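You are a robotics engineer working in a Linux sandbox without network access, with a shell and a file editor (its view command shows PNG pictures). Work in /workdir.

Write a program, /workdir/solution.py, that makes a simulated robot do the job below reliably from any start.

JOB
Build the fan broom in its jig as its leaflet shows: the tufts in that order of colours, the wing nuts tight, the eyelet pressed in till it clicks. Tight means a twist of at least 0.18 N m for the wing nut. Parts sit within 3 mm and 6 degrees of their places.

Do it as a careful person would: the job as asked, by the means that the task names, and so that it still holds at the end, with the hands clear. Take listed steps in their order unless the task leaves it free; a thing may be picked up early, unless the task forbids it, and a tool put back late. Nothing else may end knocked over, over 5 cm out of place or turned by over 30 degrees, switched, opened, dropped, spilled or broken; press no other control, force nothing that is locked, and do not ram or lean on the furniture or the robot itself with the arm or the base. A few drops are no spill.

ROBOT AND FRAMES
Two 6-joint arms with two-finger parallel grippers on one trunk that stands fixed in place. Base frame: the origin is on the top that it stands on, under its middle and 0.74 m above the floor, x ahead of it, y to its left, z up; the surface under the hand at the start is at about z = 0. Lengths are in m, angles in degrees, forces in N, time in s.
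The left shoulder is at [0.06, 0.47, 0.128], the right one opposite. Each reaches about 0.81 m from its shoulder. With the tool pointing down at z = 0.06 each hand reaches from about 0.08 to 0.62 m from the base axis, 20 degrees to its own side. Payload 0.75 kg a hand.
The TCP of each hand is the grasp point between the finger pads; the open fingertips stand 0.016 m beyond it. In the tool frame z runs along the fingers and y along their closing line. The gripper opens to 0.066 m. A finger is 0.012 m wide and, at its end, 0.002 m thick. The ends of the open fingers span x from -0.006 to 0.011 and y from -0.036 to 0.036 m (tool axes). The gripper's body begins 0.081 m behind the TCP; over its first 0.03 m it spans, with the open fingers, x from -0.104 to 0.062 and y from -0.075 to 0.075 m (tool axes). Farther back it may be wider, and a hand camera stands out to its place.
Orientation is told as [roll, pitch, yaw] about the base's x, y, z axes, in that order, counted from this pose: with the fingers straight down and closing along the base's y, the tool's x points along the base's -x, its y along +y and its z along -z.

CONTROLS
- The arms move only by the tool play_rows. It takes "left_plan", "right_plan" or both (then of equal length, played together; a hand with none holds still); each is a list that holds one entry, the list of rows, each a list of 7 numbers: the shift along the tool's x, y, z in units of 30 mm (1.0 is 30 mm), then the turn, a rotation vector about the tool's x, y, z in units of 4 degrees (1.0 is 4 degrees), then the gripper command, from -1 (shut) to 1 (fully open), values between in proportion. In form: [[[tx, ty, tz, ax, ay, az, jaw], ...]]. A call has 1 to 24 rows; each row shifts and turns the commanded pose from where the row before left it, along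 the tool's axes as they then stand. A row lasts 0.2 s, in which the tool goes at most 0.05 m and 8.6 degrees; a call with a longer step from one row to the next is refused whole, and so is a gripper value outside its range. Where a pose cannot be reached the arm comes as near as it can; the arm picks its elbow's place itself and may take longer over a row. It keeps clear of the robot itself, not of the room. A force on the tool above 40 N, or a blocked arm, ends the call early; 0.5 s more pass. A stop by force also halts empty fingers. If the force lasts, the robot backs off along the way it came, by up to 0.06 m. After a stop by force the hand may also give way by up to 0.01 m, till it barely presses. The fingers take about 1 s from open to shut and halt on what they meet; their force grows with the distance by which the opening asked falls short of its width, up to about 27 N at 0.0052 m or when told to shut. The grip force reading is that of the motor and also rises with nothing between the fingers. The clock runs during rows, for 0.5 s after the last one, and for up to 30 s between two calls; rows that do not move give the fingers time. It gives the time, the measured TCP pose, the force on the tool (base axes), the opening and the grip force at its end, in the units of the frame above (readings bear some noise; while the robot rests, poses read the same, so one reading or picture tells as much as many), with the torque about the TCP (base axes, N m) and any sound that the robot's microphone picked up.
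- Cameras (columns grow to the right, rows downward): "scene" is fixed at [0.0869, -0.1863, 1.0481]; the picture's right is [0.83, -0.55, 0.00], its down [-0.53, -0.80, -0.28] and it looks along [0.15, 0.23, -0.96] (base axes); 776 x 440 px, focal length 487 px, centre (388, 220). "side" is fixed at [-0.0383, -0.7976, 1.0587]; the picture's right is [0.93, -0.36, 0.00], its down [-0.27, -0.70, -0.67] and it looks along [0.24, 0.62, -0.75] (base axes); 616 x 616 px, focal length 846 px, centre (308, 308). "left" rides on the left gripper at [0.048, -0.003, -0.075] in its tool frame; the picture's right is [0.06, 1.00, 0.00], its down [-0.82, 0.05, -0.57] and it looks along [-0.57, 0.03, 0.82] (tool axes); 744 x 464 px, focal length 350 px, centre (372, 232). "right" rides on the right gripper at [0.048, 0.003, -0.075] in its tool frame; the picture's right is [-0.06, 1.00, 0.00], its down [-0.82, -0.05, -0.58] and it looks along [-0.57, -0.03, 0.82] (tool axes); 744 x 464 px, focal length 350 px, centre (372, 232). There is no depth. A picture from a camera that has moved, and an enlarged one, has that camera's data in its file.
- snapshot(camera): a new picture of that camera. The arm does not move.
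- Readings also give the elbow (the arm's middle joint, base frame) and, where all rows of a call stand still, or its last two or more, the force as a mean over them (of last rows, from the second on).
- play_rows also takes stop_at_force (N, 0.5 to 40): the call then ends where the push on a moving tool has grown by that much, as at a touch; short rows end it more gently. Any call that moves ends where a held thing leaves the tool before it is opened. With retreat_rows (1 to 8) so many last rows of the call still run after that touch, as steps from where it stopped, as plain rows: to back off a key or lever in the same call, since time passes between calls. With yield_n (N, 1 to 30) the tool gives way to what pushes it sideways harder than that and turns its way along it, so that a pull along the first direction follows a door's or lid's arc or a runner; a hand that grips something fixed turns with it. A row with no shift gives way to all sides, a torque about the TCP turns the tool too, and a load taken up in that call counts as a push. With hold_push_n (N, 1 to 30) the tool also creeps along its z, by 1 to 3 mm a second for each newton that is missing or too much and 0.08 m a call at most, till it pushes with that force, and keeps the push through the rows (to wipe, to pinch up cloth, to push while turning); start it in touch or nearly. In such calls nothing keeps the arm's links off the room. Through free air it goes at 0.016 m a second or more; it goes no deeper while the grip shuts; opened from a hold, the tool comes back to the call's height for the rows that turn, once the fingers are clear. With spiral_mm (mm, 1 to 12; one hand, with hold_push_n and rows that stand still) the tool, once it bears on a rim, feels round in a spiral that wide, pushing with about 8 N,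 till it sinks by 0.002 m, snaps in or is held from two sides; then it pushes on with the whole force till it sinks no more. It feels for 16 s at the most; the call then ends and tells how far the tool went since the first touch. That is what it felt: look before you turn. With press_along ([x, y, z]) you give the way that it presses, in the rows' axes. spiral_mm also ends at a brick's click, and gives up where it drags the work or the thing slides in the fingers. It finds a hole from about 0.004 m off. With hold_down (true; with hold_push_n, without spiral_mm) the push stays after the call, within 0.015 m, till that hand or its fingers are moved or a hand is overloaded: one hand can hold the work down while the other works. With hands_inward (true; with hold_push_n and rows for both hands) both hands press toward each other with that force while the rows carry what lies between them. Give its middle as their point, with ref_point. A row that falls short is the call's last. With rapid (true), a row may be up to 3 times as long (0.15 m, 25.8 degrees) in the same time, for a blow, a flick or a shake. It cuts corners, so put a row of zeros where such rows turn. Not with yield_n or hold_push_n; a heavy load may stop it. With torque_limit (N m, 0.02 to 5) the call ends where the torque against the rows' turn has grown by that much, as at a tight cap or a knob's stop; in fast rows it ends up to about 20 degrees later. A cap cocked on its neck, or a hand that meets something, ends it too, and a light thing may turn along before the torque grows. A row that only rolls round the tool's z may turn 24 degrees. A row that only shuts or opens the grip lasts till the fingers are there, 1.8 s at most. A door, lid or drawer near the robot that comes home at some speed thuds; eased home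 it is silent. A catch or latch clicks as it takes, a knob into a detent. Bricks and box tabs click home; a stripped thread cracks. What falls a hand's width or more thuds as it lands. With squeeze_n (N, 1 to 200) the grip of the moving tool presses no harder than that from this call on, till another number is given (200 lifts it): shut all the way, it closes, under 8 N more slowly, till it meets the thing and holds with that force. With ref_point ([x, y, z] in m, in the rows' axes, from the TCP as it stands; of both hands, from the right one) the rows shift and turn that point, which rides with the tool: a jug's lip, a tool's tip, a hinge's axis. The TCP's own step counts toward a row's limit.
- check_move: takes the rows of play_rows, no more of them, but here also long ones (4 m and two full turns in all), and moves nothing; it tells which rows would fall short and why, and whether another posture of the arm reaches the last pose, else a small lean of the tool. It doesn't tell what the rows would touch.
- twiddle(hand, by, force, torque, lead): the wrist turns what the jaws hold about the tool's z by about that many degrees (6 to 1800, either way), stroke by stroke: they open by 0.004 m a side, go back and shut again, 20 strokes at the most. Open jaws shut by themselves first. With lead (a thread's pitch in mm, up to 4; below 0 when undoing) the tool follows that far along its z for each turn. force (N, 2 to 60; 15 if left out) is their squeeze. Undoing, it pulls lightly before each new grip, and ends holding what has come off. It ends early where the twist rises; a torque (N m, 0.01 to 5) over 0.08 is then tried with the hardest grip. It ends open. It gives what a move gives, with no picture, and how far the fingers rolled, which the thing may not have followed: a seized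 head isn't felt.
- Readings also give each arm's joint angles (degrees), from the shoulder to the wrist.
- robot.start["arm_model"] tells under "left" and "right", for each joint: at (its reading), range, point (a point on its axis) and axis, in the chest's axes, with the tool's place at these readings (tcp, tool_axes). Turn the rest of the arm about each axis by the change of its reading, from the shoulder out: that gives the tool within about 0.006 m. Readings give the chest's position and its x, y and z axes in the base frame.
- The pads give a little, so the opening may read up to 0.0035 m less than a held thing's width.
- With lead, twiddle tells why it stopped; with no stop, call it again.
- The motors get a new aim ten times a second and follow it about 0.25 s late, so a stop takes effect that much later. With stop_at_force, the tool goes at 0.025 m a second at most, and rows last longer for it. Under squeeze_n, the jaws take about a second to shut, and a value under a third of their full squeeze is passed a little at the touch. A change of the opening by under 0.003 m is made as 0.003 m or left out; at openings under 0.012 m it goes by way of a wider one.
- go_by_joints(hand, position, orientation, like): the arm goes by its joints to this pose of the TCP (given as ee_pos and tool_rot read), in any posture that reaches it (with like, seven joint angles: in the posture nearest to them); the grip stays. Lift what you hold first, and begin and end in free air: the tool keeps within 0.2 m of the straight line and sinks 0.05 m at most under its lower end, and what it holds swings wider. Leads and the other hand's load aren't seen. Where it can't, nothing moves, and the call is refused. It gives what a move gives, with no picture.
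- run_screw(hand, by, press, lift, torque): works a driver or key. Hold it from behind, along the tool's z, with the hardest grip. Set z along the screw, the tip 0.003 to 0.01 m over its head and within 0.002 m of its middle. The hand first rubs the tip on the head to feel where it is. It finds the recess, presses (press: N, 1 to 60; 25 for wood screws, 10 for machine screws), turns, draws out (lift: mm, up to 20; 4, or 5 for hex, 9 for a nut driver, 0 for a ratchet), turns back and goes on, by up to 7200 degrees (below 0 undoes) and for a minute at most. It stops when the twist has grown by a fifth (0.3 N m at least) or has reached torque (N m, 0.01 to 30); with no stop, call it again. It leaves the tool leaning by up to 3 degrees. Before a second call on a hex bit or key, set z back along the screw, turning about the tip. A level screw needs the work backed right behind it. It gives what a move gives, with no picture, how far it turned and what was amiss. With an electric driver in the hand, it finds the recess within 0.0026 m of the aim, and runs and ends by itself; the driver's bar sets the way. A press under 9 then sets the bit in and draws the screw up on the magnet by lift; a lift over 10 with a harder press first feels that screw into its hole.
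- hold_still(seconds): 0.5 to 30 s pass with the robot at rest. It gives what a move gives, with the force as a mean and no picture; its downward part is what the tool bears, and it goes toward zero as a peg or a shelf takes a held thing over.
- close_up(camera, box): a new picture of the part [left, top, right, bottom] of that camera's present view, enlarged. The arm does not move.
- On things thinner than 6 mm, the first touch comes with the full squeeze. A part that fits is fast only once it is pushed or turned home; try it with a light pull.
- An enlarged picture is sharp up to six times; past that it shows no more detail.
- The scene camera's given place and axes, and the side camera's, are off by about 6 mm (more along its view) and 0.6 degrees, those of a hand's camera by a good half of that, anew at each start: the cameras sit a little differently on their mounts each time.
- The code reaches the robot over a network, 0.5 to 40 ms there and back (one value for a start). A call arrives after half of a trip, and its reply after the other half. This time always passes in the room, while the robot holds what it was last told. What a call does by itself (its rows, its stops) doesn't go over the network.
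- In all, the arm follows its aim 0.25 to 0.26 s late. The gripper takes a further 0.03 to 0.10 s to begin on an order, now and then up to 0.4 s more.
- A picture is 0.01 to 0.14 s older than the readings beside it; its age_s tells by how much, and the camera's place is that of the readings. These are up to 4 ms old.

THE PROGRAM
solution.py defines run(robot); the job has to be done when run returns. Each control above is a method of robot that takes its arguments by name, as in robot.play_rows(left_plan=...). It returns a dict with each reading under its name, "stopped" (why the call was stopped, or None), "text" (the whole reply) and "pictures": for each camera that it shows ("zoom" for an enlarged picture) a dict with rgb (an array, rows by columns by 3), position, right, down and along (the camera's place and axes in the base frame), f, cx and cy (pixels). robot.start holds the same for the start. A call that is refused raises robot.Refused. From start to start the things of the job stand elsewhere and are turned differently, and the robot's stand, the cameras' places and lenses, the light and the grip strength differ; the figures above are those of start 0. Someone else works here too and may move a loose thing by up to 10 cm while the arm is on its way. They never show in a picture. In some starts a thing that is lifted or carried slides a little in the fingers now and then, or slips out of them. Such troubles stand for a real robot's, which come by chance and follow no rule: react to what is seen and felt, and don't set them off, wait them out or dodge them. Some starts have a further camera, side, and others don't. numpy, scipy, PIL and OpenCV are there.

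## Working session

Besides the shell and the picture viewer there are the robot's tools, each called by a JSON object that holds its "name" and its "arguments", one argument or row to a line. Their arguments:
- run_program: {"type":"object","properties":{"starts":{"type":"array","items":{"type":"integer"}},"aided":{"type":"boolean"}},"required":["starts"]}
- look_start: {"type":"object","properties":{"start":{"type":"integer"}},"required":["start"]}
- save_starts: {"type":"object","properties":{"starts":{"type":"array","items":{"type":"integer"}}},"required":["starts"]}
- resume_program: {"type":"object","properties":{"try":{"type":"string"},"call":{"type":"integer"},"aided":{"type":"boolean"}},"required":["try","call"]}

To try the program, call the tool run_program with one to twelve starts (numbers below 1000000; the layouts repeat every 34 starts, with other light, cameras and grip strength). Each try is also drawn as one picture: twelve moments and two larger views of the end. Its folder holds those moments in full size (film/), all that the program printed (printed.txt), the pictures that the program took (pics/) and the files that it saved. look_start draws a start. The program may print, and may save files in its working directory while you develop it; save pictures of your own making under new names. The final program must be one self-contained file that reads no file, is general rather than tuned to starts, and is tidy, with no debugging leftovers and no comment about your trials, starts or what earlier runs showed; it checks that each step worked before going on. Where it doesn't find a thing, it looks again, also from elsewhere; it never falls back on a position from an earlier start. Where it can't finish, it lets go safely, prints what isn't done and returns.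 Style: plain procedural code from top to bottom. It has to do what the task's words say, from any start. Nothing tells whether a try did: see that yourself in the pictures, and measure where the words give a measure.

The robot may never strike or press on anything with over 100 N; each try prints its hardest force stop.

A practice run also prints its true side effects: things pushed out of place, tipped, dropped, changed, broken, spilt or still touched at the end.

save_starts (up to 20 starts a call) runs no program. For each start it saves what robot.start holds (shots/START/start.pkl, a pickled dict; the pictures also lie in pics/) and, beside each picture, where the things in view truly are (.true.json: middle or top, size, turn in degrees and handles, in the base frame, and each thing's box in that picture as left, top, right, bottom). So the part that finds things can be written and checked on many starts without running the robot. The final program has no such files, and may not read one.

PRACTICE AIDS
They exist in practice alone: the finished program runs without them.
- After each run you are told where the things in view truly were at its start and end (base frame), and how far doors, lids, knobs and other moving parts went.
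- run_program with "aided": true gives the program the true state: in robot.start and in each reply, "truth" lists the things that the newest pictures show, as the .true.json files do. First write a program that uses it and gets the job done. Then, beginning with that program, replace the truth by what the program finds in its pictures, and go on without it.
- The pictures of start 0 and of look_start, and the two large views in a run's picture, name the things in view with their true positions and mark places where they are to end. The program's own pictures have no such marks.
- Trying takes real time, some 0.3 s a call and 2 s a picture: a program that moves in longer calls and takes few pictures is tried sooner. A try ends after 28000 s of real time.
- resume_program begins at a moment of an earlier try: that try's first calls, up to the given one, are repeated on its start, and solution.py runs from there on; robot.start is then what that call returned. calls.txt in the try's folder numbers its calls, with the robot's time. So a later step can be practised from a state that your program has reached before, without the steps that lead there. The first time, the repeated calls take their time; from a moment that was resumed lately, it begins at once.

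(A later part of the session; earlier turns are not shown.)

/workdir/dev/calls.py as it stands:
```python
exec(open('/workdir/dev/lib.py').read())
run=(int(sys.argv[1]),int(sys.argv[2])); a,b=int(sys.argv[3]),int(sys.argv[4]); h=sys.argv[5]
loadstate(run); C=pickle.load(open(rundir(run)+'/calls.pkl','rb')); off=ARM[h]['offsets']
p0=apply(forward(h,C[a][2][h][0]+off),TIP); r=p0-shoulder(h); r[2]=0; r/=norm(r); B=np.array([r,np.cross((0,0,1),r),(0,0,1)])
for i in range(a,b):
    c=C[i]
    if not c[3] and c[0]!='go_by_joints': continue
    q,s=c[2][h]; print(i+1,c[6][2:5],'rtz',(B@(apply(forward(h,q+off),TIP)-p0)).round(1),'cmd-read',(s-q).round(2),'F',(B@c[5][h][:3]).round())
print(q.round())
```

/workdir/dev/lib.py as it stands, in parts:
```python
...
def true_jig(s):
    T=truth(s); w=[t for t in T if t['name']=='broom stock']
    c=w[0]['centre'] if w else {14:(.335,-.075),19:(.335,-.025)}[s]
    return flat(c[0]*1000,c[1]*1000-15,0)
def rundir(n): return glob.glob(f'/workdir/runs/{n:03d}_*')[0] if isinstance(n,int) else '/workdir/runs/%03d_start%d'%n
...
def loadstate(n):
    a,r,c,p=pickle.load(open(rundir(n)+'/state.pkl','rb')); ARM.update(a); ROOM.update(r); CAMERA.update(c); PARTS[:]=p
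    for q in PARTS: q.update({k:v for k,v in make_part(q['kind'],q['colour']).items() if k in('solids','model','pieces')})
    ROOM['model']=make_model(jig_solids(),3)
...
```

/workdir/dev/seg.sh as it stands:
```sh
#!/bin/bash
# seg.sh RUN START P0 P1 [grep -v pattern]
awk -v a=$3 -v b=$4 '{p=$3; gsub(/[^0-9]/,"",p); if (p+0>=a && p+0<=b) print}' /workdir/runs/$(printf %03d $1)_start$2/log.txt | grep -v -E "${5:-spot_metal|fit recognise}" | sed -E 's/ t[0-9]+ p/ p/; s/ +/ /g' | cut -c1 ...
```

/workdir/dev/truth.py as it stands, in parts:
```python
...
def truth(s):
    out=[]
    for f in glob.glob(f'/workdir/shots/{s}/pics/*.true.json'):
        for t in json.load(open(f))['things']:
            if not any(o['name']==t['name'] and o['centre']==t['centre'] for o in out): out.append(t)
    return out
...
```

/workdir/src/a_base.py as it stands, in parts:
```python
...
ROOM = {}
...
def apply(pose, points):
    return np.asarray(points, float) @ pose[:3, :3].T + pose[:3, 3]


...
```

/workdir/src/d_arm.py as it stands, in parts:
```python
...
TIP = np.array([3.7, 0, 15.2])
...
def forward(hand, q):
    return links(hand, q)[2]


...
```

```bash
cd /workdir/dev; python3 calls.py 48 32 1218 1230 right; python3 calls.py 48 32 1284 1295 right; python3 calls.py 48 32 1349 1363 right; sed -n '/1220/,/1231/p' ../runs/048_start32/calls.txt | cut -c1-220 | head -20
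```

```text
1219 ['glide', 'slide', 'go'] rtz [0. 0. 0.] cmd-read [ 0.04 -0.19 -0.79  0.9  -0.27 -0.63] F [-7. -0.  2.]
1221 ['jaws', 'close_on', 'pick'] rtz [1.4 0.8 0.3] cmd-read [ 0.01 -0.31 -0.75 -0.55  0.04  0.63] F [-5.  0.  2.]
1222 ['glide', 'slide', 'close_on'] rtz [ 11.5   2.7 -10.4] cmd-read [ 0.06 -0.3  -0.83 -0.73 -0.05  0.76] F [-6.  1.  1.]
1223 ['glide', 'settle', 'close_on'] rtz [ 12.4   2.8 -13.1] cmd-read [ 0.05 -0.24 -0.9  -1.03 -0.2   1.09] F [-7.  0.  2.]
1224 ['glide', 'slide', 'touch_down'] rtz [ 12.6   2.  -16.5] cmd-read [ 0.14 -0.25 -0.09  0.4  -0.35 -0.28] F [-0. -0.  3.]
1225 ['glide', 'slide', 'touch_down'] rtz [ 13.1   2.2 -18.1] cmd-read [ 0.1  -0.26 -0.02  0.44 -0.27 -0.5 ] F [-1. -1.  4.]
1226 ['glide', 'relax', 'close_on'] rtz [ 12.7   2.6 -18.5] cmd-read [ 0.05 -1.03 -0.48 -0.1  -0.34  0.11] F [ 1. -1. -2.]
1227 ['jaws', 'close_on', 'pick'] rtz [ 12.9   2.4 -18.1] cmd-read [ 0.03 -0.99 -0.52 -0.01 -0.19  0.02] F [ 1. -0. -2.]
1228 ['jaws', 'back_off', 'pick'] rtz [ 13.2   2.3 -17.8] cmd-read [ 0.01 -0.98 -0.51 -0.07 -0.1   0.14] F [ 1. -1. -0.]
1229 ['glide', 'back_off', 'pick'] rtz [-14.9  -2.   17.8] cmd-read [-0.18 -1.61 -0.12  0.03  0.17  0.22] F [ 9. -1. -4.]
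1230 ['jaws', 'back_off', 'pick'] rtz [-16.2  -2.3  17.8] cmd-read [-0.15 -1.44 -0.26  0.41 -0.   -0.29] F [ 9.  1. -2.]
[ 74.  10. 115.  30.  19. -34.]
1285 ['glide', 'slide', 'go'] rtz [0. 0. 0.] cmd-read [ 0.14 -0.17 -0.73  0.57 -0.45 -0.63] F [-7.  1.  2.]
1287 ['jaws', 'close_on', 'pick'] rtz [0.8 0.5 0.1] cmd-read [ 0.12 -0.24 -0.69  0.15 -0.25 -0.4 ] F [-6. -0.  2.]
1288 ['glide', 'slide', 'close_on'] rtz [  9.4   2.  -12.8] cmd-read [ 0.11 -0.28 -0.77  0.48 -0.39 -0.69] F [-6.  2.  2.]
1289 ['glide', 'settle', 'close_on'] rtz [ 11.    2.3 -15. ] cmd-read [ 0.14 -0.23 -0.79  0.34 -0.43 -0.67] F [-7. -0.  2.]
1290 ['glide', 'slide', 'touch_down'] rtz [ 11.9   2.7 -17.5] cmd-read [ 0.04 -0.15 -0.23 -0.03  0.09  0.16] F [ 1. -2.  4.]
1291 ['glide', 'relax', 'close_on'] rtz [ 11.4   3.  -17.9] cmd-read [ 0.02 -1.03 -0.52 -0.14 -0.25  0.05] F [ 1.  1. -1.]
1292 ['jaws', 'close_on', 'pick'] rtz [ 11.9   2.8 -17.5] cmd-read [ 0.04 -1.01 -0.54 -0.3  -0.06  0.31] F [ 2.  0. -0.]
1293 ['jaws', 'back_off', 'pick'] rtz [ 12.2   2.6 -17.3] cmd-read [ 0.06 -1.02 -0.53 -0.45  0.02  0.48] F [ 2. -1. -1.]
1294 ['glide', 'back_off', 'pick'] rtz [-13.2  -1.7  20.1] cmd-read [-0.15 -1.68 -0.09  0.03  0.18  0.27] F [10. -0. -3.]
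1295 ['jaws', 'back_off', 'pick'] rtz [-15.6  -2.1  19.5] cmd-read [-0.07 -1.46 -0.35  0.2  -0.18  0.08] F [ 7. -1. -3.]
[ 74.  12. 110.  20.  25. 155.]
1350 ['glide', 'slide', 'go'] rtz [0. 0. 0.] cmd-read [ 0.19 -0.1  -0.95  0.36 -0.19 -0.14] F [-7.  1.  2.]
1352 ['jaws', 'close_on', 'pick'] rtz [ 0.5 -0.2  0. ] cmd-read [ 0.2  -0.16 -0.88  0.29 -0.15 -0.21] F [-6.  0.  2.]
1353 ['glide', 'slide', 'close_on'] rtz [11.9  5.3 -9.5] cmd-read [ 0.05 -0.18 -0.94  0.06  0.05  0.16] F [-7.  1.  3.]
1354 ['glide', 'settle', 'close_on'] rtz [ 14.    6.3 -11. ] cmd-read [ 0.16 -0.18 -0.87 -0.05  0.08 -0.12] F [-8.  2.  3.]
1355 ['glide', 'settle', 'close_on'] rtz [ 13.1   6.4 -12.5] cmd-read [ 0.05 -0.21 -0.49  0.23 -0.01 -0.37] F [-4.  0.  2.]
1356 ['glide', 'slide', 'touch_down'] rtz [ 13.9   6.7 -15.2] cmd-read [-0.15 -0.26 -0.13  0.53 -0.04 -0.37] F [-0.  1.  3.]
1357 ['glide', 'slide', 'touch_down'] rtz [ 14.2   6.4 -17.4] cmd-read [-0.11 -0.33 -0.06  0.21 -0.27  0.01] F [-1. -1.  4.]
1358 ['glide', 'slide', 'touch_down'] rtz [ 13.6   6.  -19.5] cmd-read [ 0.06 -0.23 -0.23  0.01 -0.12  0.09] F [ 1. -1.  4.]
1359 ['glide', 'relax', 'close_on'] rtz [ 13.1   6.2 -20. ] cmd-read [ 0.   -1.01 -0.53  0.63 -0.09 -0.53] F [-1.  0. -1.]
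1360 ['jaws', 'close_on', 'pick'] rtz [ 14.5   6.3 -18.5] cmd-read [ 0.01 -1.   -0.52 -0.83 -0.08  1.04] F [ 2.  0. -2.]
1361 ['jaws', 'back_off', 'pick'] rtz [ 13.2   6.  -19.4] cmd-read [ 0.03 -0.95 -0.54  0.47 -0.1  -0.1 ] F [-1. -0. -2.]
1362 ['glide', 'back_off', 'pick'] rtz [-16.   -6.4  13.9] cmd-read [-0.1  -1.56 -0.06 -0.06  0.21  0.19] F [ 8. -1. -6.]
1363 ['jaws', 'back_off', 'pick'] rtz [-17.1  -6.4  14. ] cmd-read [-0.   -1.39 -0.34 -0.51  0.11  0.49] F [ 8. -1. -4.]
[ 67.  11. 119.  71.  25. -72.]
1220 1229.4 s close_up
1221 1230.4 s play_rows
1222 1231.6 s play_rows
```

```bash
cd /workdir/dev; ./py <<'EOF'
run=(48,32); loadstate(run)
M=pickle.load(open(rundir(run)+'/moments.pkl','rb'))
for k,m in M.items():
    if 1218<=m[3]<=1231 or 1284<=m[3]<=1296 or 1349<=m[3]<=1364:
        a=m[0]['right']; print(m[3],'jaw',a['jaw'],'w %.1f'%a['width'],apply(forward('right',a['q']+a['offsets']),TIP).round(1))
print([ (t['name'],t['centre'],t['yaw'],t['tilt']) for t in truth(32) if 'nut' in t['name']])
print(ROOM['jig'][:3,3],true_jig(32)[:3,3])
EOF
```

```text
1218 jaw 66.0 w 65.6 [166.1  13.7  72.2]
1220 jaw 30.5 w 30.8 [165.1  28.1  55.1]
1221 jaw 16.5 w 16.6 [164.6  29.7  55.4]
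1222 jaw 16.5 w 16.6 [164.9  40.   44.6]
1223 jaw 16.5 w 16.6 [164.9  40.9  42. ]
1224 jaw 16.5 w 16.6 [165.8  40.8  38.6]
1225 jaw 16.5 w 16.6 [165.7  41.4  36.9]
1226 jaw 16.5 w 16.6 [165.2  41.1  36.6]
1227 jaw 0.0 w 0.0 [165.5  41.2  36.9]
1228 jaw 16.5 w 16.0 [165.6  41.5  37.2]
1229 jaw 16.5 w 16.0 [164.1  13.1  72.9]
1284 jaw 66.0 w 66.0 [164.5  20.7  73.4]
1286 jaw 30.5 w 30.0 [166.1  36.2  54.1]
1287 jaw 16.5 w 16.0 [165.8  37.1  54.2]
1288 jaw 16.5 w 16.0 [166.   45.9  41.3]
1289 jaw 16.5 w 16.0 [166.1  47.4  39.1]
1290 jaw 16.5 w 16.0 [165.9  48.4  36.6]
1291 jaw 16.5 w 16.0 [165.5  48.   36.1]
1292 jaw 0.0 w 0.0 [165.8  48.4  36.6]
1293 jaw 16.5 w 16.0 [166.   48.7  36.8]
1294 jaw 16.5 w 16.0 [165.   23.   74.1]
1349 jaw 66.0 w 65.8 [171.5   3.5  69.6]
1351 jaw 30.5 w 30.8 [169.3  20.   52.9]
1352 jaw 16.5 w 16.8 [169.6  20.4  52.9]
1353 jaw 16.5 w 16.8 [166.7  32.7  43.5]
1354 jaw 16.5 w 16.8 [166.2  35.   41.9]
1355 jaw 16.5 w 16.8 [165.9  34.2  40.4]
1356 jaw 16.5 w 16.8 [165.8  35.   37.7]
1357 jaw 16.5 w 16.8 [166.1  35.3  35.5]
1358 jaw 16.5 w 16.8 [166.4  34.6  33.5]
1359 jaw 16.5 w 16.8 [166.1  34.1  33. ]
1360 jaw 0.0 w 0.0 [166.3  35.6  34.5]
1361 jaw 16.5 w 16.0 [166.4  34.2  33.6]
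1362 jaw 16.5 w 16.0 [172.1   3.   66.8]
[('wing nut', [0.38, -0.272, 0.007], 85.0, 90), ('wing nut', [0.174, 0.051, 0.007], 16.0, 90), ('wing nut', [0.154, -0.284, 0.007], 165.0, 90)]
[ 338.93 -139.45    0.  ] [ 335. -140.    0.]
```

```bash
cd /workdir; python3 dev/sum.py 48 1 6 14 21; W=170 dev/seg.sh 48 1 200 236 'spot_metal|fit recognise|WATCH|roll' | head -70
```

```text
== 1 S BL@24+ YL@35+ YL@46{yellow tuft was not where it had been seen}SI YL@50+ RL@61+ RL@72- RL@81+ GL@92+ GL@103+ cR@114+ wR@128+ wR@142+ wR@156+ nr(17)@170{right arm did not get there: stopped in ro}SI nr(26)@175 nL@180+T nr(28)@202{fingers missed nut} nl(26)@204{nut was gone when hand came down}SI nwr(30)@210{fingers missed nut} nr(30)@212{fingers missed nut} nl(32)@214{nut was gone when hand came down}SI nwr(36)@220{fingers missed nut} nr(35)@222{fingers missed nut} nr(36)@224{fingers missed nut} nl(38)@226{nut was gone when hand came down}SI nwr(42)@232{fingers missed nut} nwr(42)@234{fingers missed nut}{capped} real 3157 s
== 6 S nwl(19)@31 BL@36+ YL@47+ YL@58+ RL@69+ RL@80+ GL@93+ GL@106+{[0,-18.3]}-SI BL@128+ cR@141+ wR@157+ wR@173+ wR@189+ nr(18)@205{right arm did not get there: stopped in ro}SI nR@213+T nwr(20)@239{fingers missed nut} nwr(20)@241? nr(19)@242{fingers missed nut} nwr(20)@244{nut was not where it had been seen}SI nr(18)@249{nut slipped out of fingers}SI nr(18)@253{fingers missed nut} nwr(21)@255{nut was not where it had been seen}SI nr(17)@258{fingers missed nut} nr(17)@260{nut was not where it had been seen}SI nr(26)@263 nR@268+{capped} real 3035 s
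== 14 S Yl@26{yellow tuft was not where it had been seen}SI Yl@30 BL@35+ YL@46+ YL@57+ RL@68~+ RL@79+ GL@92+ GL@105+ cR@118+ wR@132+ wR@146+ wR@160+ nwr(23)@174{fingers missed nut} nwr(24)@176? nwr(30)@177 nR@182+T nr(16)@204 nR@209+T nl(18)@231? nl(18)@232 nR@237+T eR@259+[ the force on the tool pa]<snap>P{[0,2.7,1,2.7,3,2.7,6,3.2]}L>>>>{[5,2.2]}L>TTTTT real 5297 s
== 21 S Gl@31 BL@36+ YL@47+ YL@58+ RL@69+ RL@80+ GL@93+ Gl@106{green tuft was not where it had been seen}SI Gl@111 GR@116+ cR@129+ wR@143+ wR@157+ wR@171+ nwr(21)@185? nwr(21)@186#{fingers missed nut} nwr(22)@188? nwr(21)@189 nR@194+T nwr(20)@216 nR@221+T nr(17)@243 nR@248+T eR@272+[ the force on the tool pa]<snap>PTTT real 4678 s
[1599 p201] look_at_seat ['0.82', '0.81', '0.81'] [ 0.6 1.1 -0.2] [-0.2 -1.3 0.6 0.6 0.8 0. ]
[1600 p202] stray_tufts [0.3, 0.3, 0.8, -0.2, 0.3, inf, 0.3, -0.2, 0.3, 0.3, -0.2, 0.3, inf, 0.3, 1.3, 1.3, 1.3, inf, 1.3, inf, 1.3] cpu 3.4
[1654 p202] plan ===== nut ([347, -172, 7], -161, 90) right rest [150. -56.] w36/42 lean 35,44 cost 28 cpu 5.1
[1659 p203] fit find_again nut 0.97 72 [ 0. -0.6 -0.7 0.7 0.3 -0.5]
[1659 p203] find_again ([347, -173, 7], -162, 90) cpu 5.7
[1661 p204] fit pick nut 0.98 54 [-0.2 0.1 -0.5 0.2 0.3 -0.1]
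[1670 p204] pick TROUBLE the fingers missed the nut
[1670 p204] bring TROUBLE the fingers missed the nut
[1726 p204] plan ===== nut ([347, -173, 7], -162, 90) left rest [ 70. 104.] w36/42 lean 35,45 cost 26 cpu 4.7
[1731 p205] fit find_again nut 0.96 54 [ 1.2 0.2 0.2 0.3 -0.3 0.4]
[1731 p205] find_again ([348, -172, 7], -161, 90) cpu 5.8
[1734 p206] fit pick nut 0.88 15 [-0.3 0.6 0.5 -0.1 -0. -0.2]
[1734 p206] pick TROUBLE the nut was gone when the hand came down
[1734 p206] bring TROUBLE the nut was gone when the hand came down
[1741 p208] recognise nut 1.63 [ 345. -173. 9.] cpu 4.8
[1741 p208] scan right missing [] cpu 4.9
[1741 p208] search True [('nut', ([347, -172, 7], -162, 90))] cpu 5.4
[1747 p210] fit_both [ 347. -172. 7.] -> [ 347. -172. 7.] 0.90
[1747 p210] fit_both [ 361. -167. 10.] -> [ 361. -170. 13.] 0.13
[1747 p210] fit_both [ 348. -172. 7.] -> [ 347. -172. 7.] 0.90
[1747 p210] fit_both [ 348. -172. 7.] -> [ 347. -172. 7.] 0.90
[1747 p210] fit_both [ 347. -172. 7.] -> [ 347. -172. 7.] 0.90
[1747 p210] fit_both [ 349. -174. 6.] -> [ 347. -172. 7.] 0.90
[1747 p210] fit_both [ 362. -172. 22.] -> [ 361. -171. 18.] 0.06
[1747 p210] fit_both [ 350. -176. 19.] -> [ 347. -172. 7.] 0.90
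[1747 p210] fit_both [ 349. -177. 19.] -> [ 348. -173. 9.] 0.90
[1747 p210] fit_both [ 349. -177. 19.] -> [ 347. -172. 7.] 0.90
[1747 p210] fit_both [ 349. -175. 18.] -> [ 347. -172. 7.] 0.90
[1747 p210] fit_both [ 363. -175. 33.] -> [ 363. -174. 31.] 0.09
[1747 p210] fit_both [ 354. -180. 30.] -> [ 349. -174. 15.] 0.26
[1747 p210] fit_both [ 353. -179. 30.] -> [ 349. -173. 12.] 0.42
[1747 p210] fit_both [ 352. -180. 30.] -> [ 347. -172. 7.] 0.90
[1747 p210] fit_both [ 354. -181. 29.] -> [ 354. -182. 31.] 0.09
[1747 p210] fit_both [ 357. -186. 44.] -> [ 357. -184. 41.] 0.13
[1747 p210] fit_both [ 355. -183. 41.] -> [ 350. -175. 17.] 0.24
[1747 p210] fit_both [ 354. -182. 41.] -> [ 354. -181. 41.] 0.20
[1747 p210] fit_both [ 356. -177. 41.] -> [ 355. -173. 31.] 0.18
[1747 p210] fit_both [ 349. -169. 40.] -> [ 349. -168. 36.] 0.16
[1747 p210] fit_both [ 358. -190. 55.] -> [ 356. -189. 49.] 0.06
[1747 p210] fit_both [ 360. -182. 52.] -> [ 358. -180. 49.] 0.13
[1747 p210] fit_both [ 354. -186. 52.] -> [ 350. -183. 48.] 0.16
[1747 p210] fit_both [ 358. -181. 52.] -> [ 355. -177. 41.] 0.10
[1747 p210] fit_both [ 366. -188. 51.] -> [ 366. -184. 42.] 0.08
[1747 p210] fit_both [ 367. -192. 10.] -> [ 364. -195. 8.] 0.09
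[1747 p210] fit_both [ 347. -173. 7.] -> [ 347. -172. 7.] 0.90
[1747 p210] fit_both [ 347. -173. 7.] -> [ 347. -172. 7.] 0.90
[1747 p210] fit_both [ 352. -154. 7.] -> [ 350. -153. 10.] 0.20
[1747 p210] fit_both [ 348. -173. 6.] -> [ 347. -172. 7.] 0.90
[1747 p210] fit_both [ 363. -189. 22.] -> [ 361. -191. 26.] 0.00
[1747 p210] fit_both [ 344. -170. 19.] -> [ 346. -171. 11.] 0.46
[1747 p210] fit_both [ 343. -170. 19.] -> [ 348. -172. 7.] 0.88
[1747 p210] fit_both [ 343. -170. 19.] -> [ 347. -172. 7.] 0.90
[1747 p210] fit_both [ 345. -170. 18.] -> [ 347. -172. 7.] 0.90
[1747 p210] fit_both [ 359. -185. 33.] -> [ 357. -187. 40.] 0.17
[1747 p210] fit_both [ 345. -151. 30.] -> [ 346. -152. 28.] 0.20
[1747 p210] fit_both [ 346. -167. 30.] -> [ 347. -169. 27.] 0.10
[1747 p210] fit_both [ 345. -151. 30.] -> [ 345. -152. 29.] 0.21
[1747 p210] fit_both [ 339. -168. 29.] -> [ 345. -171. 14.] 0.35
[1747 p210] fit_both [ 327. -167. 44.] -> [ 330. -168. 38.] 0.13
[1747 p210] fit_both [ 341. -151. 41.] -> [ 339. -150. 44.] 0.12
[1747 p210] fit_both [ 356. -177. 41.] -> [ 355. -176. 40.] 0.07
[1747 p210] fit_both [ 341. -151. 41.] -> [ 340. -150. 43.] 0.20
[1747 p210] fit_both [ 356. -169. 40.] -> [ 356. -171. 44.] 0.06
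[1747 p210] fit_both [ 324. -165. 55.] -> [ 325. -164. 56.] 0.16
[1747 p210] fit_both [ 353. -183. 52.] -> [ 356. -189. 56.] 0.12
[1747 p210] fit_both [ 352. -173. 52.] -> [ 349. -175. 51.] 0.07
[1747 p210] fit_both [ 336. -149. 52.] -> [ 339. -151. 44.] 0.13
[1747 p210] fit_both [ 336. -157. 51.] -> [ 337. -158. 49.] 0.16
[1747 p210] inspect ([347, -172, 7], -162, 90) [0. 1. 0.] [('err', [2, -1, 0], -161.0, 90)] cpu 40.5
[1794 p210] plan ===== nut ([347, -172, 7], -162, 90) right rest [150. -56.] w10/16 lean 32,47 cost 30 cpu 5.1
```

```bash
cd /workdir; W=170 dev/seg.sh 48 6 238 270 'spot_metal|fit recognise|WATCH|roll' | head -70; for s in 14 21; do grep -A400 "SECOND PASS" runs/048_start$s/log.txt | grep -E "SECOND|look_at_nut|roll|again" | cut -c1-150; done
```

```text
[1217 p238] look_at_seat ['0.93', '0.93', '0.93'] [ 0.5 -0.1 0.7] [-0.2 -0.9 0.7 0.5 0.1 0.6]
[1218 p239] stray_tufts [-0.7, -0.7, -0.2, -0.7, -0.7, 0.3, inf, 0.3, 0.3, 1.3, 0.3, 1.3, 0.8, inf, 0.3, 0.3, 0.3, 0.3, -0.2, inf, -0.2] cpu 3.1
[1220 p239] plan ===== nut ([272, -277, 7], -54, 90) right rest [ 530. -465.] w10/16 lean 34,47 cost 20 cpu 7.4
[1224 p240] recognise nut 1.52 [ 272. -277. 7.] cpu 2.6
[1224 p240] fit find_again nut 0.91 161 [-0.2 2. 1.5 0.3 0. -0.5]
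[1224 p240] find_again ([272, -275, 7], -54, 90) cpu 2.7
[1226 p241] fit pick nut 0.93 214 [-0.4 -0.1 0.5 -0.2 -0.1 0.5]
[1236 p241] pick TROUBLE the fingers missed the nut
[1236 p241] bring TROUBLE the fingers missed the nut
[1238 p241] plan ===== nut ([272, -275, 7], -54, 90) right rest [ 350. -465.] w10/16 lean 40,42 cost 20 cpu 5.6
[1242 p242] recognise nut 1.60 [ 272. -275. 7.] cpu 2.0
[1242 p242] fit find_again nut 0.23 45 [ 1.1 1.4 0.2 -1.2 -4.3 -2.4]
[1242 p242] find_again ([274, -274, 7], -62, 90) cpu 2.1
[1242 p242] pick False width 65.6 cpu 2.2
[1244 p242] plan ===== nut ([274, -274, 7], -62, 90) right rest [ 530. -465.] w36/50 lean 24,55 cost 19 cpu 3.0
[1248 p243] recognise nut 1.63 [ 274. -274. 7.] cpu 2.8
[1248 p243] fit find_again nut 0.87 150 [ 1.8 -0.7 0.8 0.5 0.2 -0. ]
[1248 p243] find_again ([276, -275, 7], -62, 90) cpu 2.9
[1253 p244] fit pick nut 0.91 190 [-0.4 0.2 0.4 0.6 0.3 0.2]
[1263 p244] pick TROUBLE the fingers missed the nut
[1263 p244] bring TROUBLE the fingers missed the nut
[1266 p244] plan ===== nut ([276, -275, 7], -62, 90) right rest [ 350. -465.] w10/16 lean 40,42 cost 20 cpu 8.3
[1270 p245] fit find_again nut 0.08 15 [-0.9 0. 1.5 0.5 0.2 -0.4]
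[1270 p245] find_again TROUBLE the nut was not where it had been seen
[1270 p245] pick TROUBLE the nut was not where it had been seen
[1270 p245] bring TROUBLE the nut was not where it had been seen
[1274 p247] recognise nut 1.63 [ 323. -258. 9.] cpu 2.2
[1274 p247] scan right missing [] cpu 2.2
[1274 p247] search True [('nut', ([321, -255, 7], 121, 90))] cpu 2.5
[1280 p249] fit_both [ 321. -255. 7.] -> [ 320. -255. 7.] 0.96
[1280 p249] fit_both [ 332. -237. 10.] -> [ 333. -239. 10.] 0.16
[1280 p249] fit_both [ 320. -255. 7.] -> [ 320. -255. 7.] 0.96
[1280 p249] fit_both [ 321. -257. 7.] -> [ 320. -255. 7.] 0.96
[1280 p249] fit_both [ 320. -255. 7.] -> [ 320. -255. 7.] 0.95
[1280 p249] fit_both [ 319. -257. 6.] -> [ 320. -255. 7.] 0.96
[1280 p249] fit_both [ 333. -243. 22.] -> [ 334. -243. 18.] 0.17
[1280 p249] fit_both [ 322. -260. 19.] -> [ 322. -258. 15.] 0.37
[1280 p249] fit_both [ 323. -261. 19.] -> [ 321. -256. 10.] 0.58
[1280 p249] fit_both [ 322. -260. 19.] -> [ 320. -255. 7.] 0.96
[1280 p249] fit_both [ 320. -261. 18.] -> [ 320. -255. 7.] 0.96
[1280 p249] fit_both [ 333. -248. 33.] -> [ 333. -249. 30.] 0.17
[1280 p249] fit_both [ 324. -264. 30.] -> [ 325. -263. 31.] 0.16
[1280 p249] fit_both [ 324. -264. 30.] -> [ 325. -264. 31.] 0.16
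[1280 p249] fit_both [ 324. -263. 30.] -> [ 325. -262. 28.] 0.18
[1280 p249] fit_both [ 323. -264. 29.] -> [ 325. -263. 29.] 0.25
[1280 p249] fit_both [ 326. -268. 41.] -> [ 324. -261. 25.] 0.30
[1280 p249] fit_both [ 331. -256. 41.] -> [ 332. -258. 33.] 0.14
[1280 p249] fit_both [ 325. -266. 41.] -> [ 326. -263. 32.] 0.24
[1280 p249] fit_both [ 321. -277. 40.] -> [ 320. -273. 34.] 0.09
[1280 p249] fit_both [ 323. -273. 55.] -> [ 322. -270. 48.] 0.12
[1280 p249] fit_both [ 329. -266. 52.] -> [ 329. -265. 49.] 0.15
[1280 p249] fit_both [ 326. -269. 52.] -> [ 325. -264. 33.] 0.18
[1280 p249] fit_both [ 329. -266. 52.] -> [ 328. -263. 48.] 0.11
[1280 p249] fit_both [ 335. -283. 51.] -> [ 333. -280. 40.] 0.10
[1280 p249] fit_both [ 330. -266. 10.] -> [ 329. -265. 8.] 0.23
[1280 p249] fit_both [ 320. -254. 7.] -> [ 320. -255. 7.] 0.96
[1280 p249] fit_both [ 319. -253. 7.] -> [ 320. -255. 7.] 0.96
[1280 p249] fit_both [ 320. -255. 7.] -> [ 320. -255. 7.] 0.96
[1280 p249] fit_both [ 315. -253. 6.] -> [ 315. -253. 6.] 0.23
[1280 p249] fit_both [ 326. -261. 22.] -> [ 323. -260. 18.] 0.20
[1280 p249] fit_both [ 316. -249. 19.] -> [ 320. -255. 7.] 0.96
[1280 p249] fit_both [ 317. -244. 19.] -> [ 322. -247. 12.] 0.23
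[1280 p249] fit_both [ 316. -251. 19.] -> [ 318. -253. 15.] 0.40
[1280 p249] fit_both [ 315. -250. 18.] -> [ 317. -252. 19.] 0.35
[1280 p249] fit_both [ 313. -247. 30.] -> [ 316. -251. 22.] 0.32
[1280 p249] fit_both [ 314. -242. 30.] -> [ 318. -244. 26.] 0.08
[1280 p249] fit_both [ 313. -247. 30.] -> [ 320. -255. 7.] 0.96
[1280 p249] fit_both [ 333. -234. 29.] -> [ 334. -233. 29.] 0.09
[1280 p249] fit_both [ 311. -239. 41.] -> [ 314. -240. 38.] 0.10
[1280 p249] fit_both [ 311. -239. 41.] -> [ 317. -244. 30.] 0.18
[2067 t1991 p315] SECOND PASS
[2071 t1995 p317] look_at_nut foot 45.6 yaw 168 [([418, -16, 55], -13.0, 0, [0.045, 0.065])] cpu 2.5
[2076 t2005 p317] roll 33 {'torque_limit': 0.1} at 99.7 w 21.6 [6.3, 6.6, 2.1]
[2084 t2015 p317] WATCH [(-3, [1, 2], 'r1.0', 'tilt1')] ['play_rows', 'roll', 'tighten']
[2085 t2015 p317] STOP stopped in row 6 (right hand): the torque grew by the amount asked; the commanded pose is now the measured one ['play_rows', 'r
[2086 t2016 p317] roll 200 {'torque_limit': 0.1} at -59.0 w 21.9 [-8.8, -12.6, -3.7]
[2092 t2022 p317] WATCH [('broom', [0, 1], -91.0)] ['play_rows', 'roll', 'feels_tight']
[2093 t2022 p317] STOP stopped in row 6 (right hand): the torque grew by the amount asked; the commanded pose is now the measured one ['play_rows', 'r
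[2093 t2023 p317] WATCH [('clamp', [2, 2], -91.0), ('broom', [0, 1], -91.0)] ['resync', 'play_rows', 'roll']
[2094 t2023 p317] STOP stopped (right hand): the held thing left the tool; the commanded pose is now the measured one ['resync', 'play_rows', 'roll']
[2094 t2023 p317] roll 72 {'torque_limit': 0.27} at -58.1 w 22.4 [-10.0, -12.5, -2.8]
[2098 t2028 p317] STOP stopped in row 9 (right hand): the torque grew by the amount asked; the commanded pose is now the measured one ['play_rows', 'r
[2099 t2028 p317] roll 72 {'torque_limit': 0.27} at -53.5 w 22.1 [-10.0, -12.3, -2.3]
[2105 t2033 p319] look_at_nut foot 45.7 yaw 160 [([419, -15, 55], -21.0, 0, [0.045, 0.065])] cpu 2.6
[2105 t2033 p319] again True
[2105 t2033 p319] SECOND PASS
[2109 t2039 p321] look_at_nut foot 45.5 yaw 10 [([336, -7, 55], -170.0, 0, [0.045, 0.065])] cpu 2.7
[2113 t2049 p321] WATCH [(2, [1, 1], 'r1.3'), (1, [2, 1], 'r1.4'), (0, [1, 3], 'r3.0'), (-1, [1, 2], 'r1.7'), ('clamp', [2, 3], -91.0), ('broom', [0, 
[2114 t2049 p321] roll 48 {'torque_limit': 0.1} at 99.5 w 22.1 [-3.1, -5.9, -0.9]
[2121 t2058 p321] WATCH [('clamp', [2, 2], -91.0), ('broom', [0, 1], -91.0)] ['play_rows', 'roll', 'tighten']
[2122 t2058 p321] STOP stopped in row 5 (right hand): the torque grew by the amount asked; the commanded pose is now the measured one ['play_rows', 'r
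[2123 t2058 p321] roll 200 {'torque_limit': 0.1} at -77.4 w 21.1 [-1.7, -2.8, -0.4]
[2129 t2065 p321] STOP stopped in row 8 (right hand): the torque grew by the amount asked; the commanded pose is now the measured one ['play_rows', 'r
[2130 t2065 p321] roll 72 {'torque_limit': 0.27} at -70.8 w 22.4 [-5.9, -10.8, -2.1]
[2137 t2072 p321] STOP stopped in row 9 (right hand): the torque grew by the amount asked; the commanded pose is now the measured one ['play_rows', 'r
[2138 t2073 p321] STOP stopped (right hand): the held thing left the tool; the commanded pose is now the measured one ['resync', 'play_rows', 'roll']
[2138 t2073 p321] roll 72 {'torque_limit': 0.27} at -64.2 w 22.1 [-6.0, -10.0, -1.3]
[2140 t2077 p321] WATCH [(-3, [0, 1], 'r0.8', 'tilt1'), (2, [0, 0], 'r0.0'), (1, [0, 0], 'r0.0'), (0, [0, 1], 'r1.0'), (-1, [0, 1], 'r1.0'), ('clamp',
[2141 t2077 p321] STOP stopped in row 10 (right hand): the torque grew by the amount asked; the commanded pose is now the measured on ['play_rows', 'r
[2141 t2078 p321] WATCH [(-3, [1, 2], 'r1.0', 'tilt1'), (0, [1, 2], 'r2.0'), ('clamp', [1, 2], -91.0), ('broom', [0, 1], -91.0)] ['resync', 'play_rows
[2142 t2078 p321] roll 72 {'torque_limit': 0.27} at -56.6 w 22.4 [2.1, 2.7, 1.1]
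[2147 t2084 p321] WATCH [(1, [2, 0], 'r0.4'), ('clamp', [2, 2], -91.0)] ['play_rows', 'roll', 'feels_tight']
[2148 t2084 p321] STOP stopped in row 7 (right hand): the torque grew by the amount asked; the commanded pose is now the measured one ['play_rows', 'r
[2149 t2086 p321] STOP stopped (right hand): the held thing left the tool; the commanded pose is now the measured one ['resync', 'play_rows', 'roll']
[2149 t2086 p321] roll 72 {'torque_limit': 0.27} at -57.3 w 21.6 [2.9, 5.0, 2.0]
[2155 t2090 p323] look_at_nut foot 45.3 yaw 164 [([336, -7, 55], 164.0, 0, [0.045, 0.065])] cpu 3.2
[2155 t2090 p323] again True
[2155 t2090 p323] SECOND PASS
[2159 t2097 p325] look_at_nut foot 45.9 yaw 87 [([254, -14, 55], 87.0, 0, [0.045, 0.065])] cpu 2.6
[2165 t2107 p325] STOP stopped in row 9 (right hand): the torque grew by the amount asked; the commanded pose is now the measured one ['play_rows', 'r
[2166 t2108 p325] roll 117 {'torque_limit': 0.1} at 34.4 w 20.5 [0.2, 2.5, -0.8]
[2170 t2112 p325] STOP stopped in row 8 (right hand): the torque grew by the amount asked; the commanded pose is now the measured one ['play_rows', 'r
[2171 t2112 p325] roll 72 {'torque_limit': 0.27} at 38.0 w 21.3 [-0.6, -0.4, -0.3]
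[2176 t2118 p325] STOP stopped in row 7 (right hand): the torque grew by the amount asked; the commanded pose is now the measured one ['play_rows', 'r
[2177 t2118 p325] roll 72 {'torque_limit': 0.27} at 40.3 w 21.9 [-0.1, -1.3, -0.5]
[2183 t2123 p327] look_at_nut foot 45.7 yaw 72 [([254, -14, 55], 72.0, 0, [0.045, 0.065])] cpu 2.6
[2183 t2123 p327] again True
[1713 t1705 p291] SECOND PASS
[1717 t1709 p293] look_at_nut foot 45.3 yaw 173 [([469, -65, 55], -6.0, 0, [0.045, 0.065])] cpu 2.3
[1722 t1719 p293] roll 49 {'torque_limit': 0.1} at 99.5 w 22.2 [-10.9, -12.4, -3.1]
[1731 t1729 p293] WATCH [(3, [2, 0], 'r1.2')] ['play_rows', 'roll', 'tighten']
[1732 t1729 p293] STOP stopped in row 5 (right hand): the torque grew by the amount asked; the commanded pose is now the measured one ['play_rows', 'r
[1733 t1729 p293] roll 199 {'torque_limit': 0.1} at -77.3 w 21.1 [4.3, 4.3, 2.6]
[1738 t1734 p293] STOP stopped in row 7 (right hand): the torque grew by the amount asked; the commanded pose is now the measured one ['play_rows', 'r
[1739 t1735 p293] roll 72 {'torque_limit': 0.27} at -75.7 w 22.3 [2.6, 2.7, 0.9]
[1740 t1736 p293] STOP stopped in row 1 (right hand): the held thing left the tool; the commanded pose is now the measured one ['play_rows', 'roll', '
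[1743 t1739 p293] STOP stopped in row 7 (right hand): the torque grew by the amount asked; the commanded pose is now the measured one ['play_rows', 'r
[1744 t1740 p293] roll 72 {'torque_limit': 0.27} at -75.0 w 22.3 [2.9, 2.4, 1.4]
[1745 t1741 p293] STOP stopped in row 1 (right hand): the held thing left the tool; the commanded pose is now the measured one ['play_rows', 'roll', '
[1751 t1745 p295] look_at_nut foot 45.8 yaw 168 [([469, -65, 55], -12.0, 0, [0.045, 0.065])] cpu 2.4
[1751 t1745 p295] again True
[1751 t1745 p295] SECOND PASS
[1755 t1752 p297] look_at_nut foot 45.9 yaw 98 [([386, -57, 55], -82.0, 0, [0.045, 0.065])] cpu 2.6
[1760 t1761 p297] STOP stopped in row 8 (right hand): the torque grew by the amount asked; the commanded pose is now the measured one ['play_rows', 'r
[1761 t1763 p297] roll 147 {'torque_limit': 0.1} at 4.7 w 22.6 [2.4, 4.4, 0.8]
[1766 t1768 p297] STOP stopped in row 9 (right hand): the torque grew by the amount asked; the commanded pose is now the measured one ['play_rows', 'r
[1767 t1769 p297] roll 72 {'torque_limit': 0.27} at 12.3 w 22.3 [-3.5, -5.9, -0.8]
[1772 t1774 p297] STOP stopped in row 9 (right hand): the torque grew by the amount asked; the commanded pose is now the measured one ['play_rows', 'r
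[1773 t1775 p297] STOP stopped (right hand): the held thing left the tool; the commanded pose is now the measured one ['resync', 'play_rows', 'roll']
[1773 t1775 p297] roll 72 {'torque_limit': 0.27} at 18.3 w 21.8 [-6.3, -6.7, -1.5]
[1779 t1779 p299] look_at_nut foot 45.7 yaw 76 [([386, -57, 55], -104.0, 0, [0.045, 0.065])] cpu 2.5
[1779 t1779 p299] again True
[1779 t1779 p299] SECOND PASS
[1783 t1784 p301] look_at_nut foot 45.8 yaw 155 [([304, -63, 55], 155.0, 0, [0.045, 0.065])] cpu 2.7
[1788 t1796 p301] STOP stopped in row 8 (right hand): the torque grew by the amount asked; the commanded pose is now the measured one ['play_rows', 'r
[1789 t1796 p301] roll 196 {'torque_limit': 0.1} at -44.8 w 20.4 [-3.2, -5.4, -1.8]
[1793 t1801 p301] STOP stopped in row 8 (right hand): the torque grew by the amount asked; the commanded pose is now the measured one ['play_rows', 'r
[1794 t1801 p301] roll 72 {'torque_limit': 0.27} at -38.2 w 22.0 [-0.9, -1.9, -1.2]
[1797 t1805 p301] STOP stopped in row 9 (right hand): the torque grew by the amount asked; the commanded pose is now the measured one ['play_rows', 'r
[1798 t1806 p301] STOP stopped (right hand): the held thing left the tool; the commanded pose is now the measured one ['resync', 'play_rows', 'roll']
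[1798 t1806 p301] roll 72 {'torque_limit': 0.27} at -33.4 w 21.7 [-1.4, -2.9, 0.3]
[1804 t1811 p303] look_at_nut foot 45.2 yaw 137 [([304, -63, 55], 137.0, 0, [0.045, 0.065])] cpu 2.3
[1804 t1811 p303] again True
```

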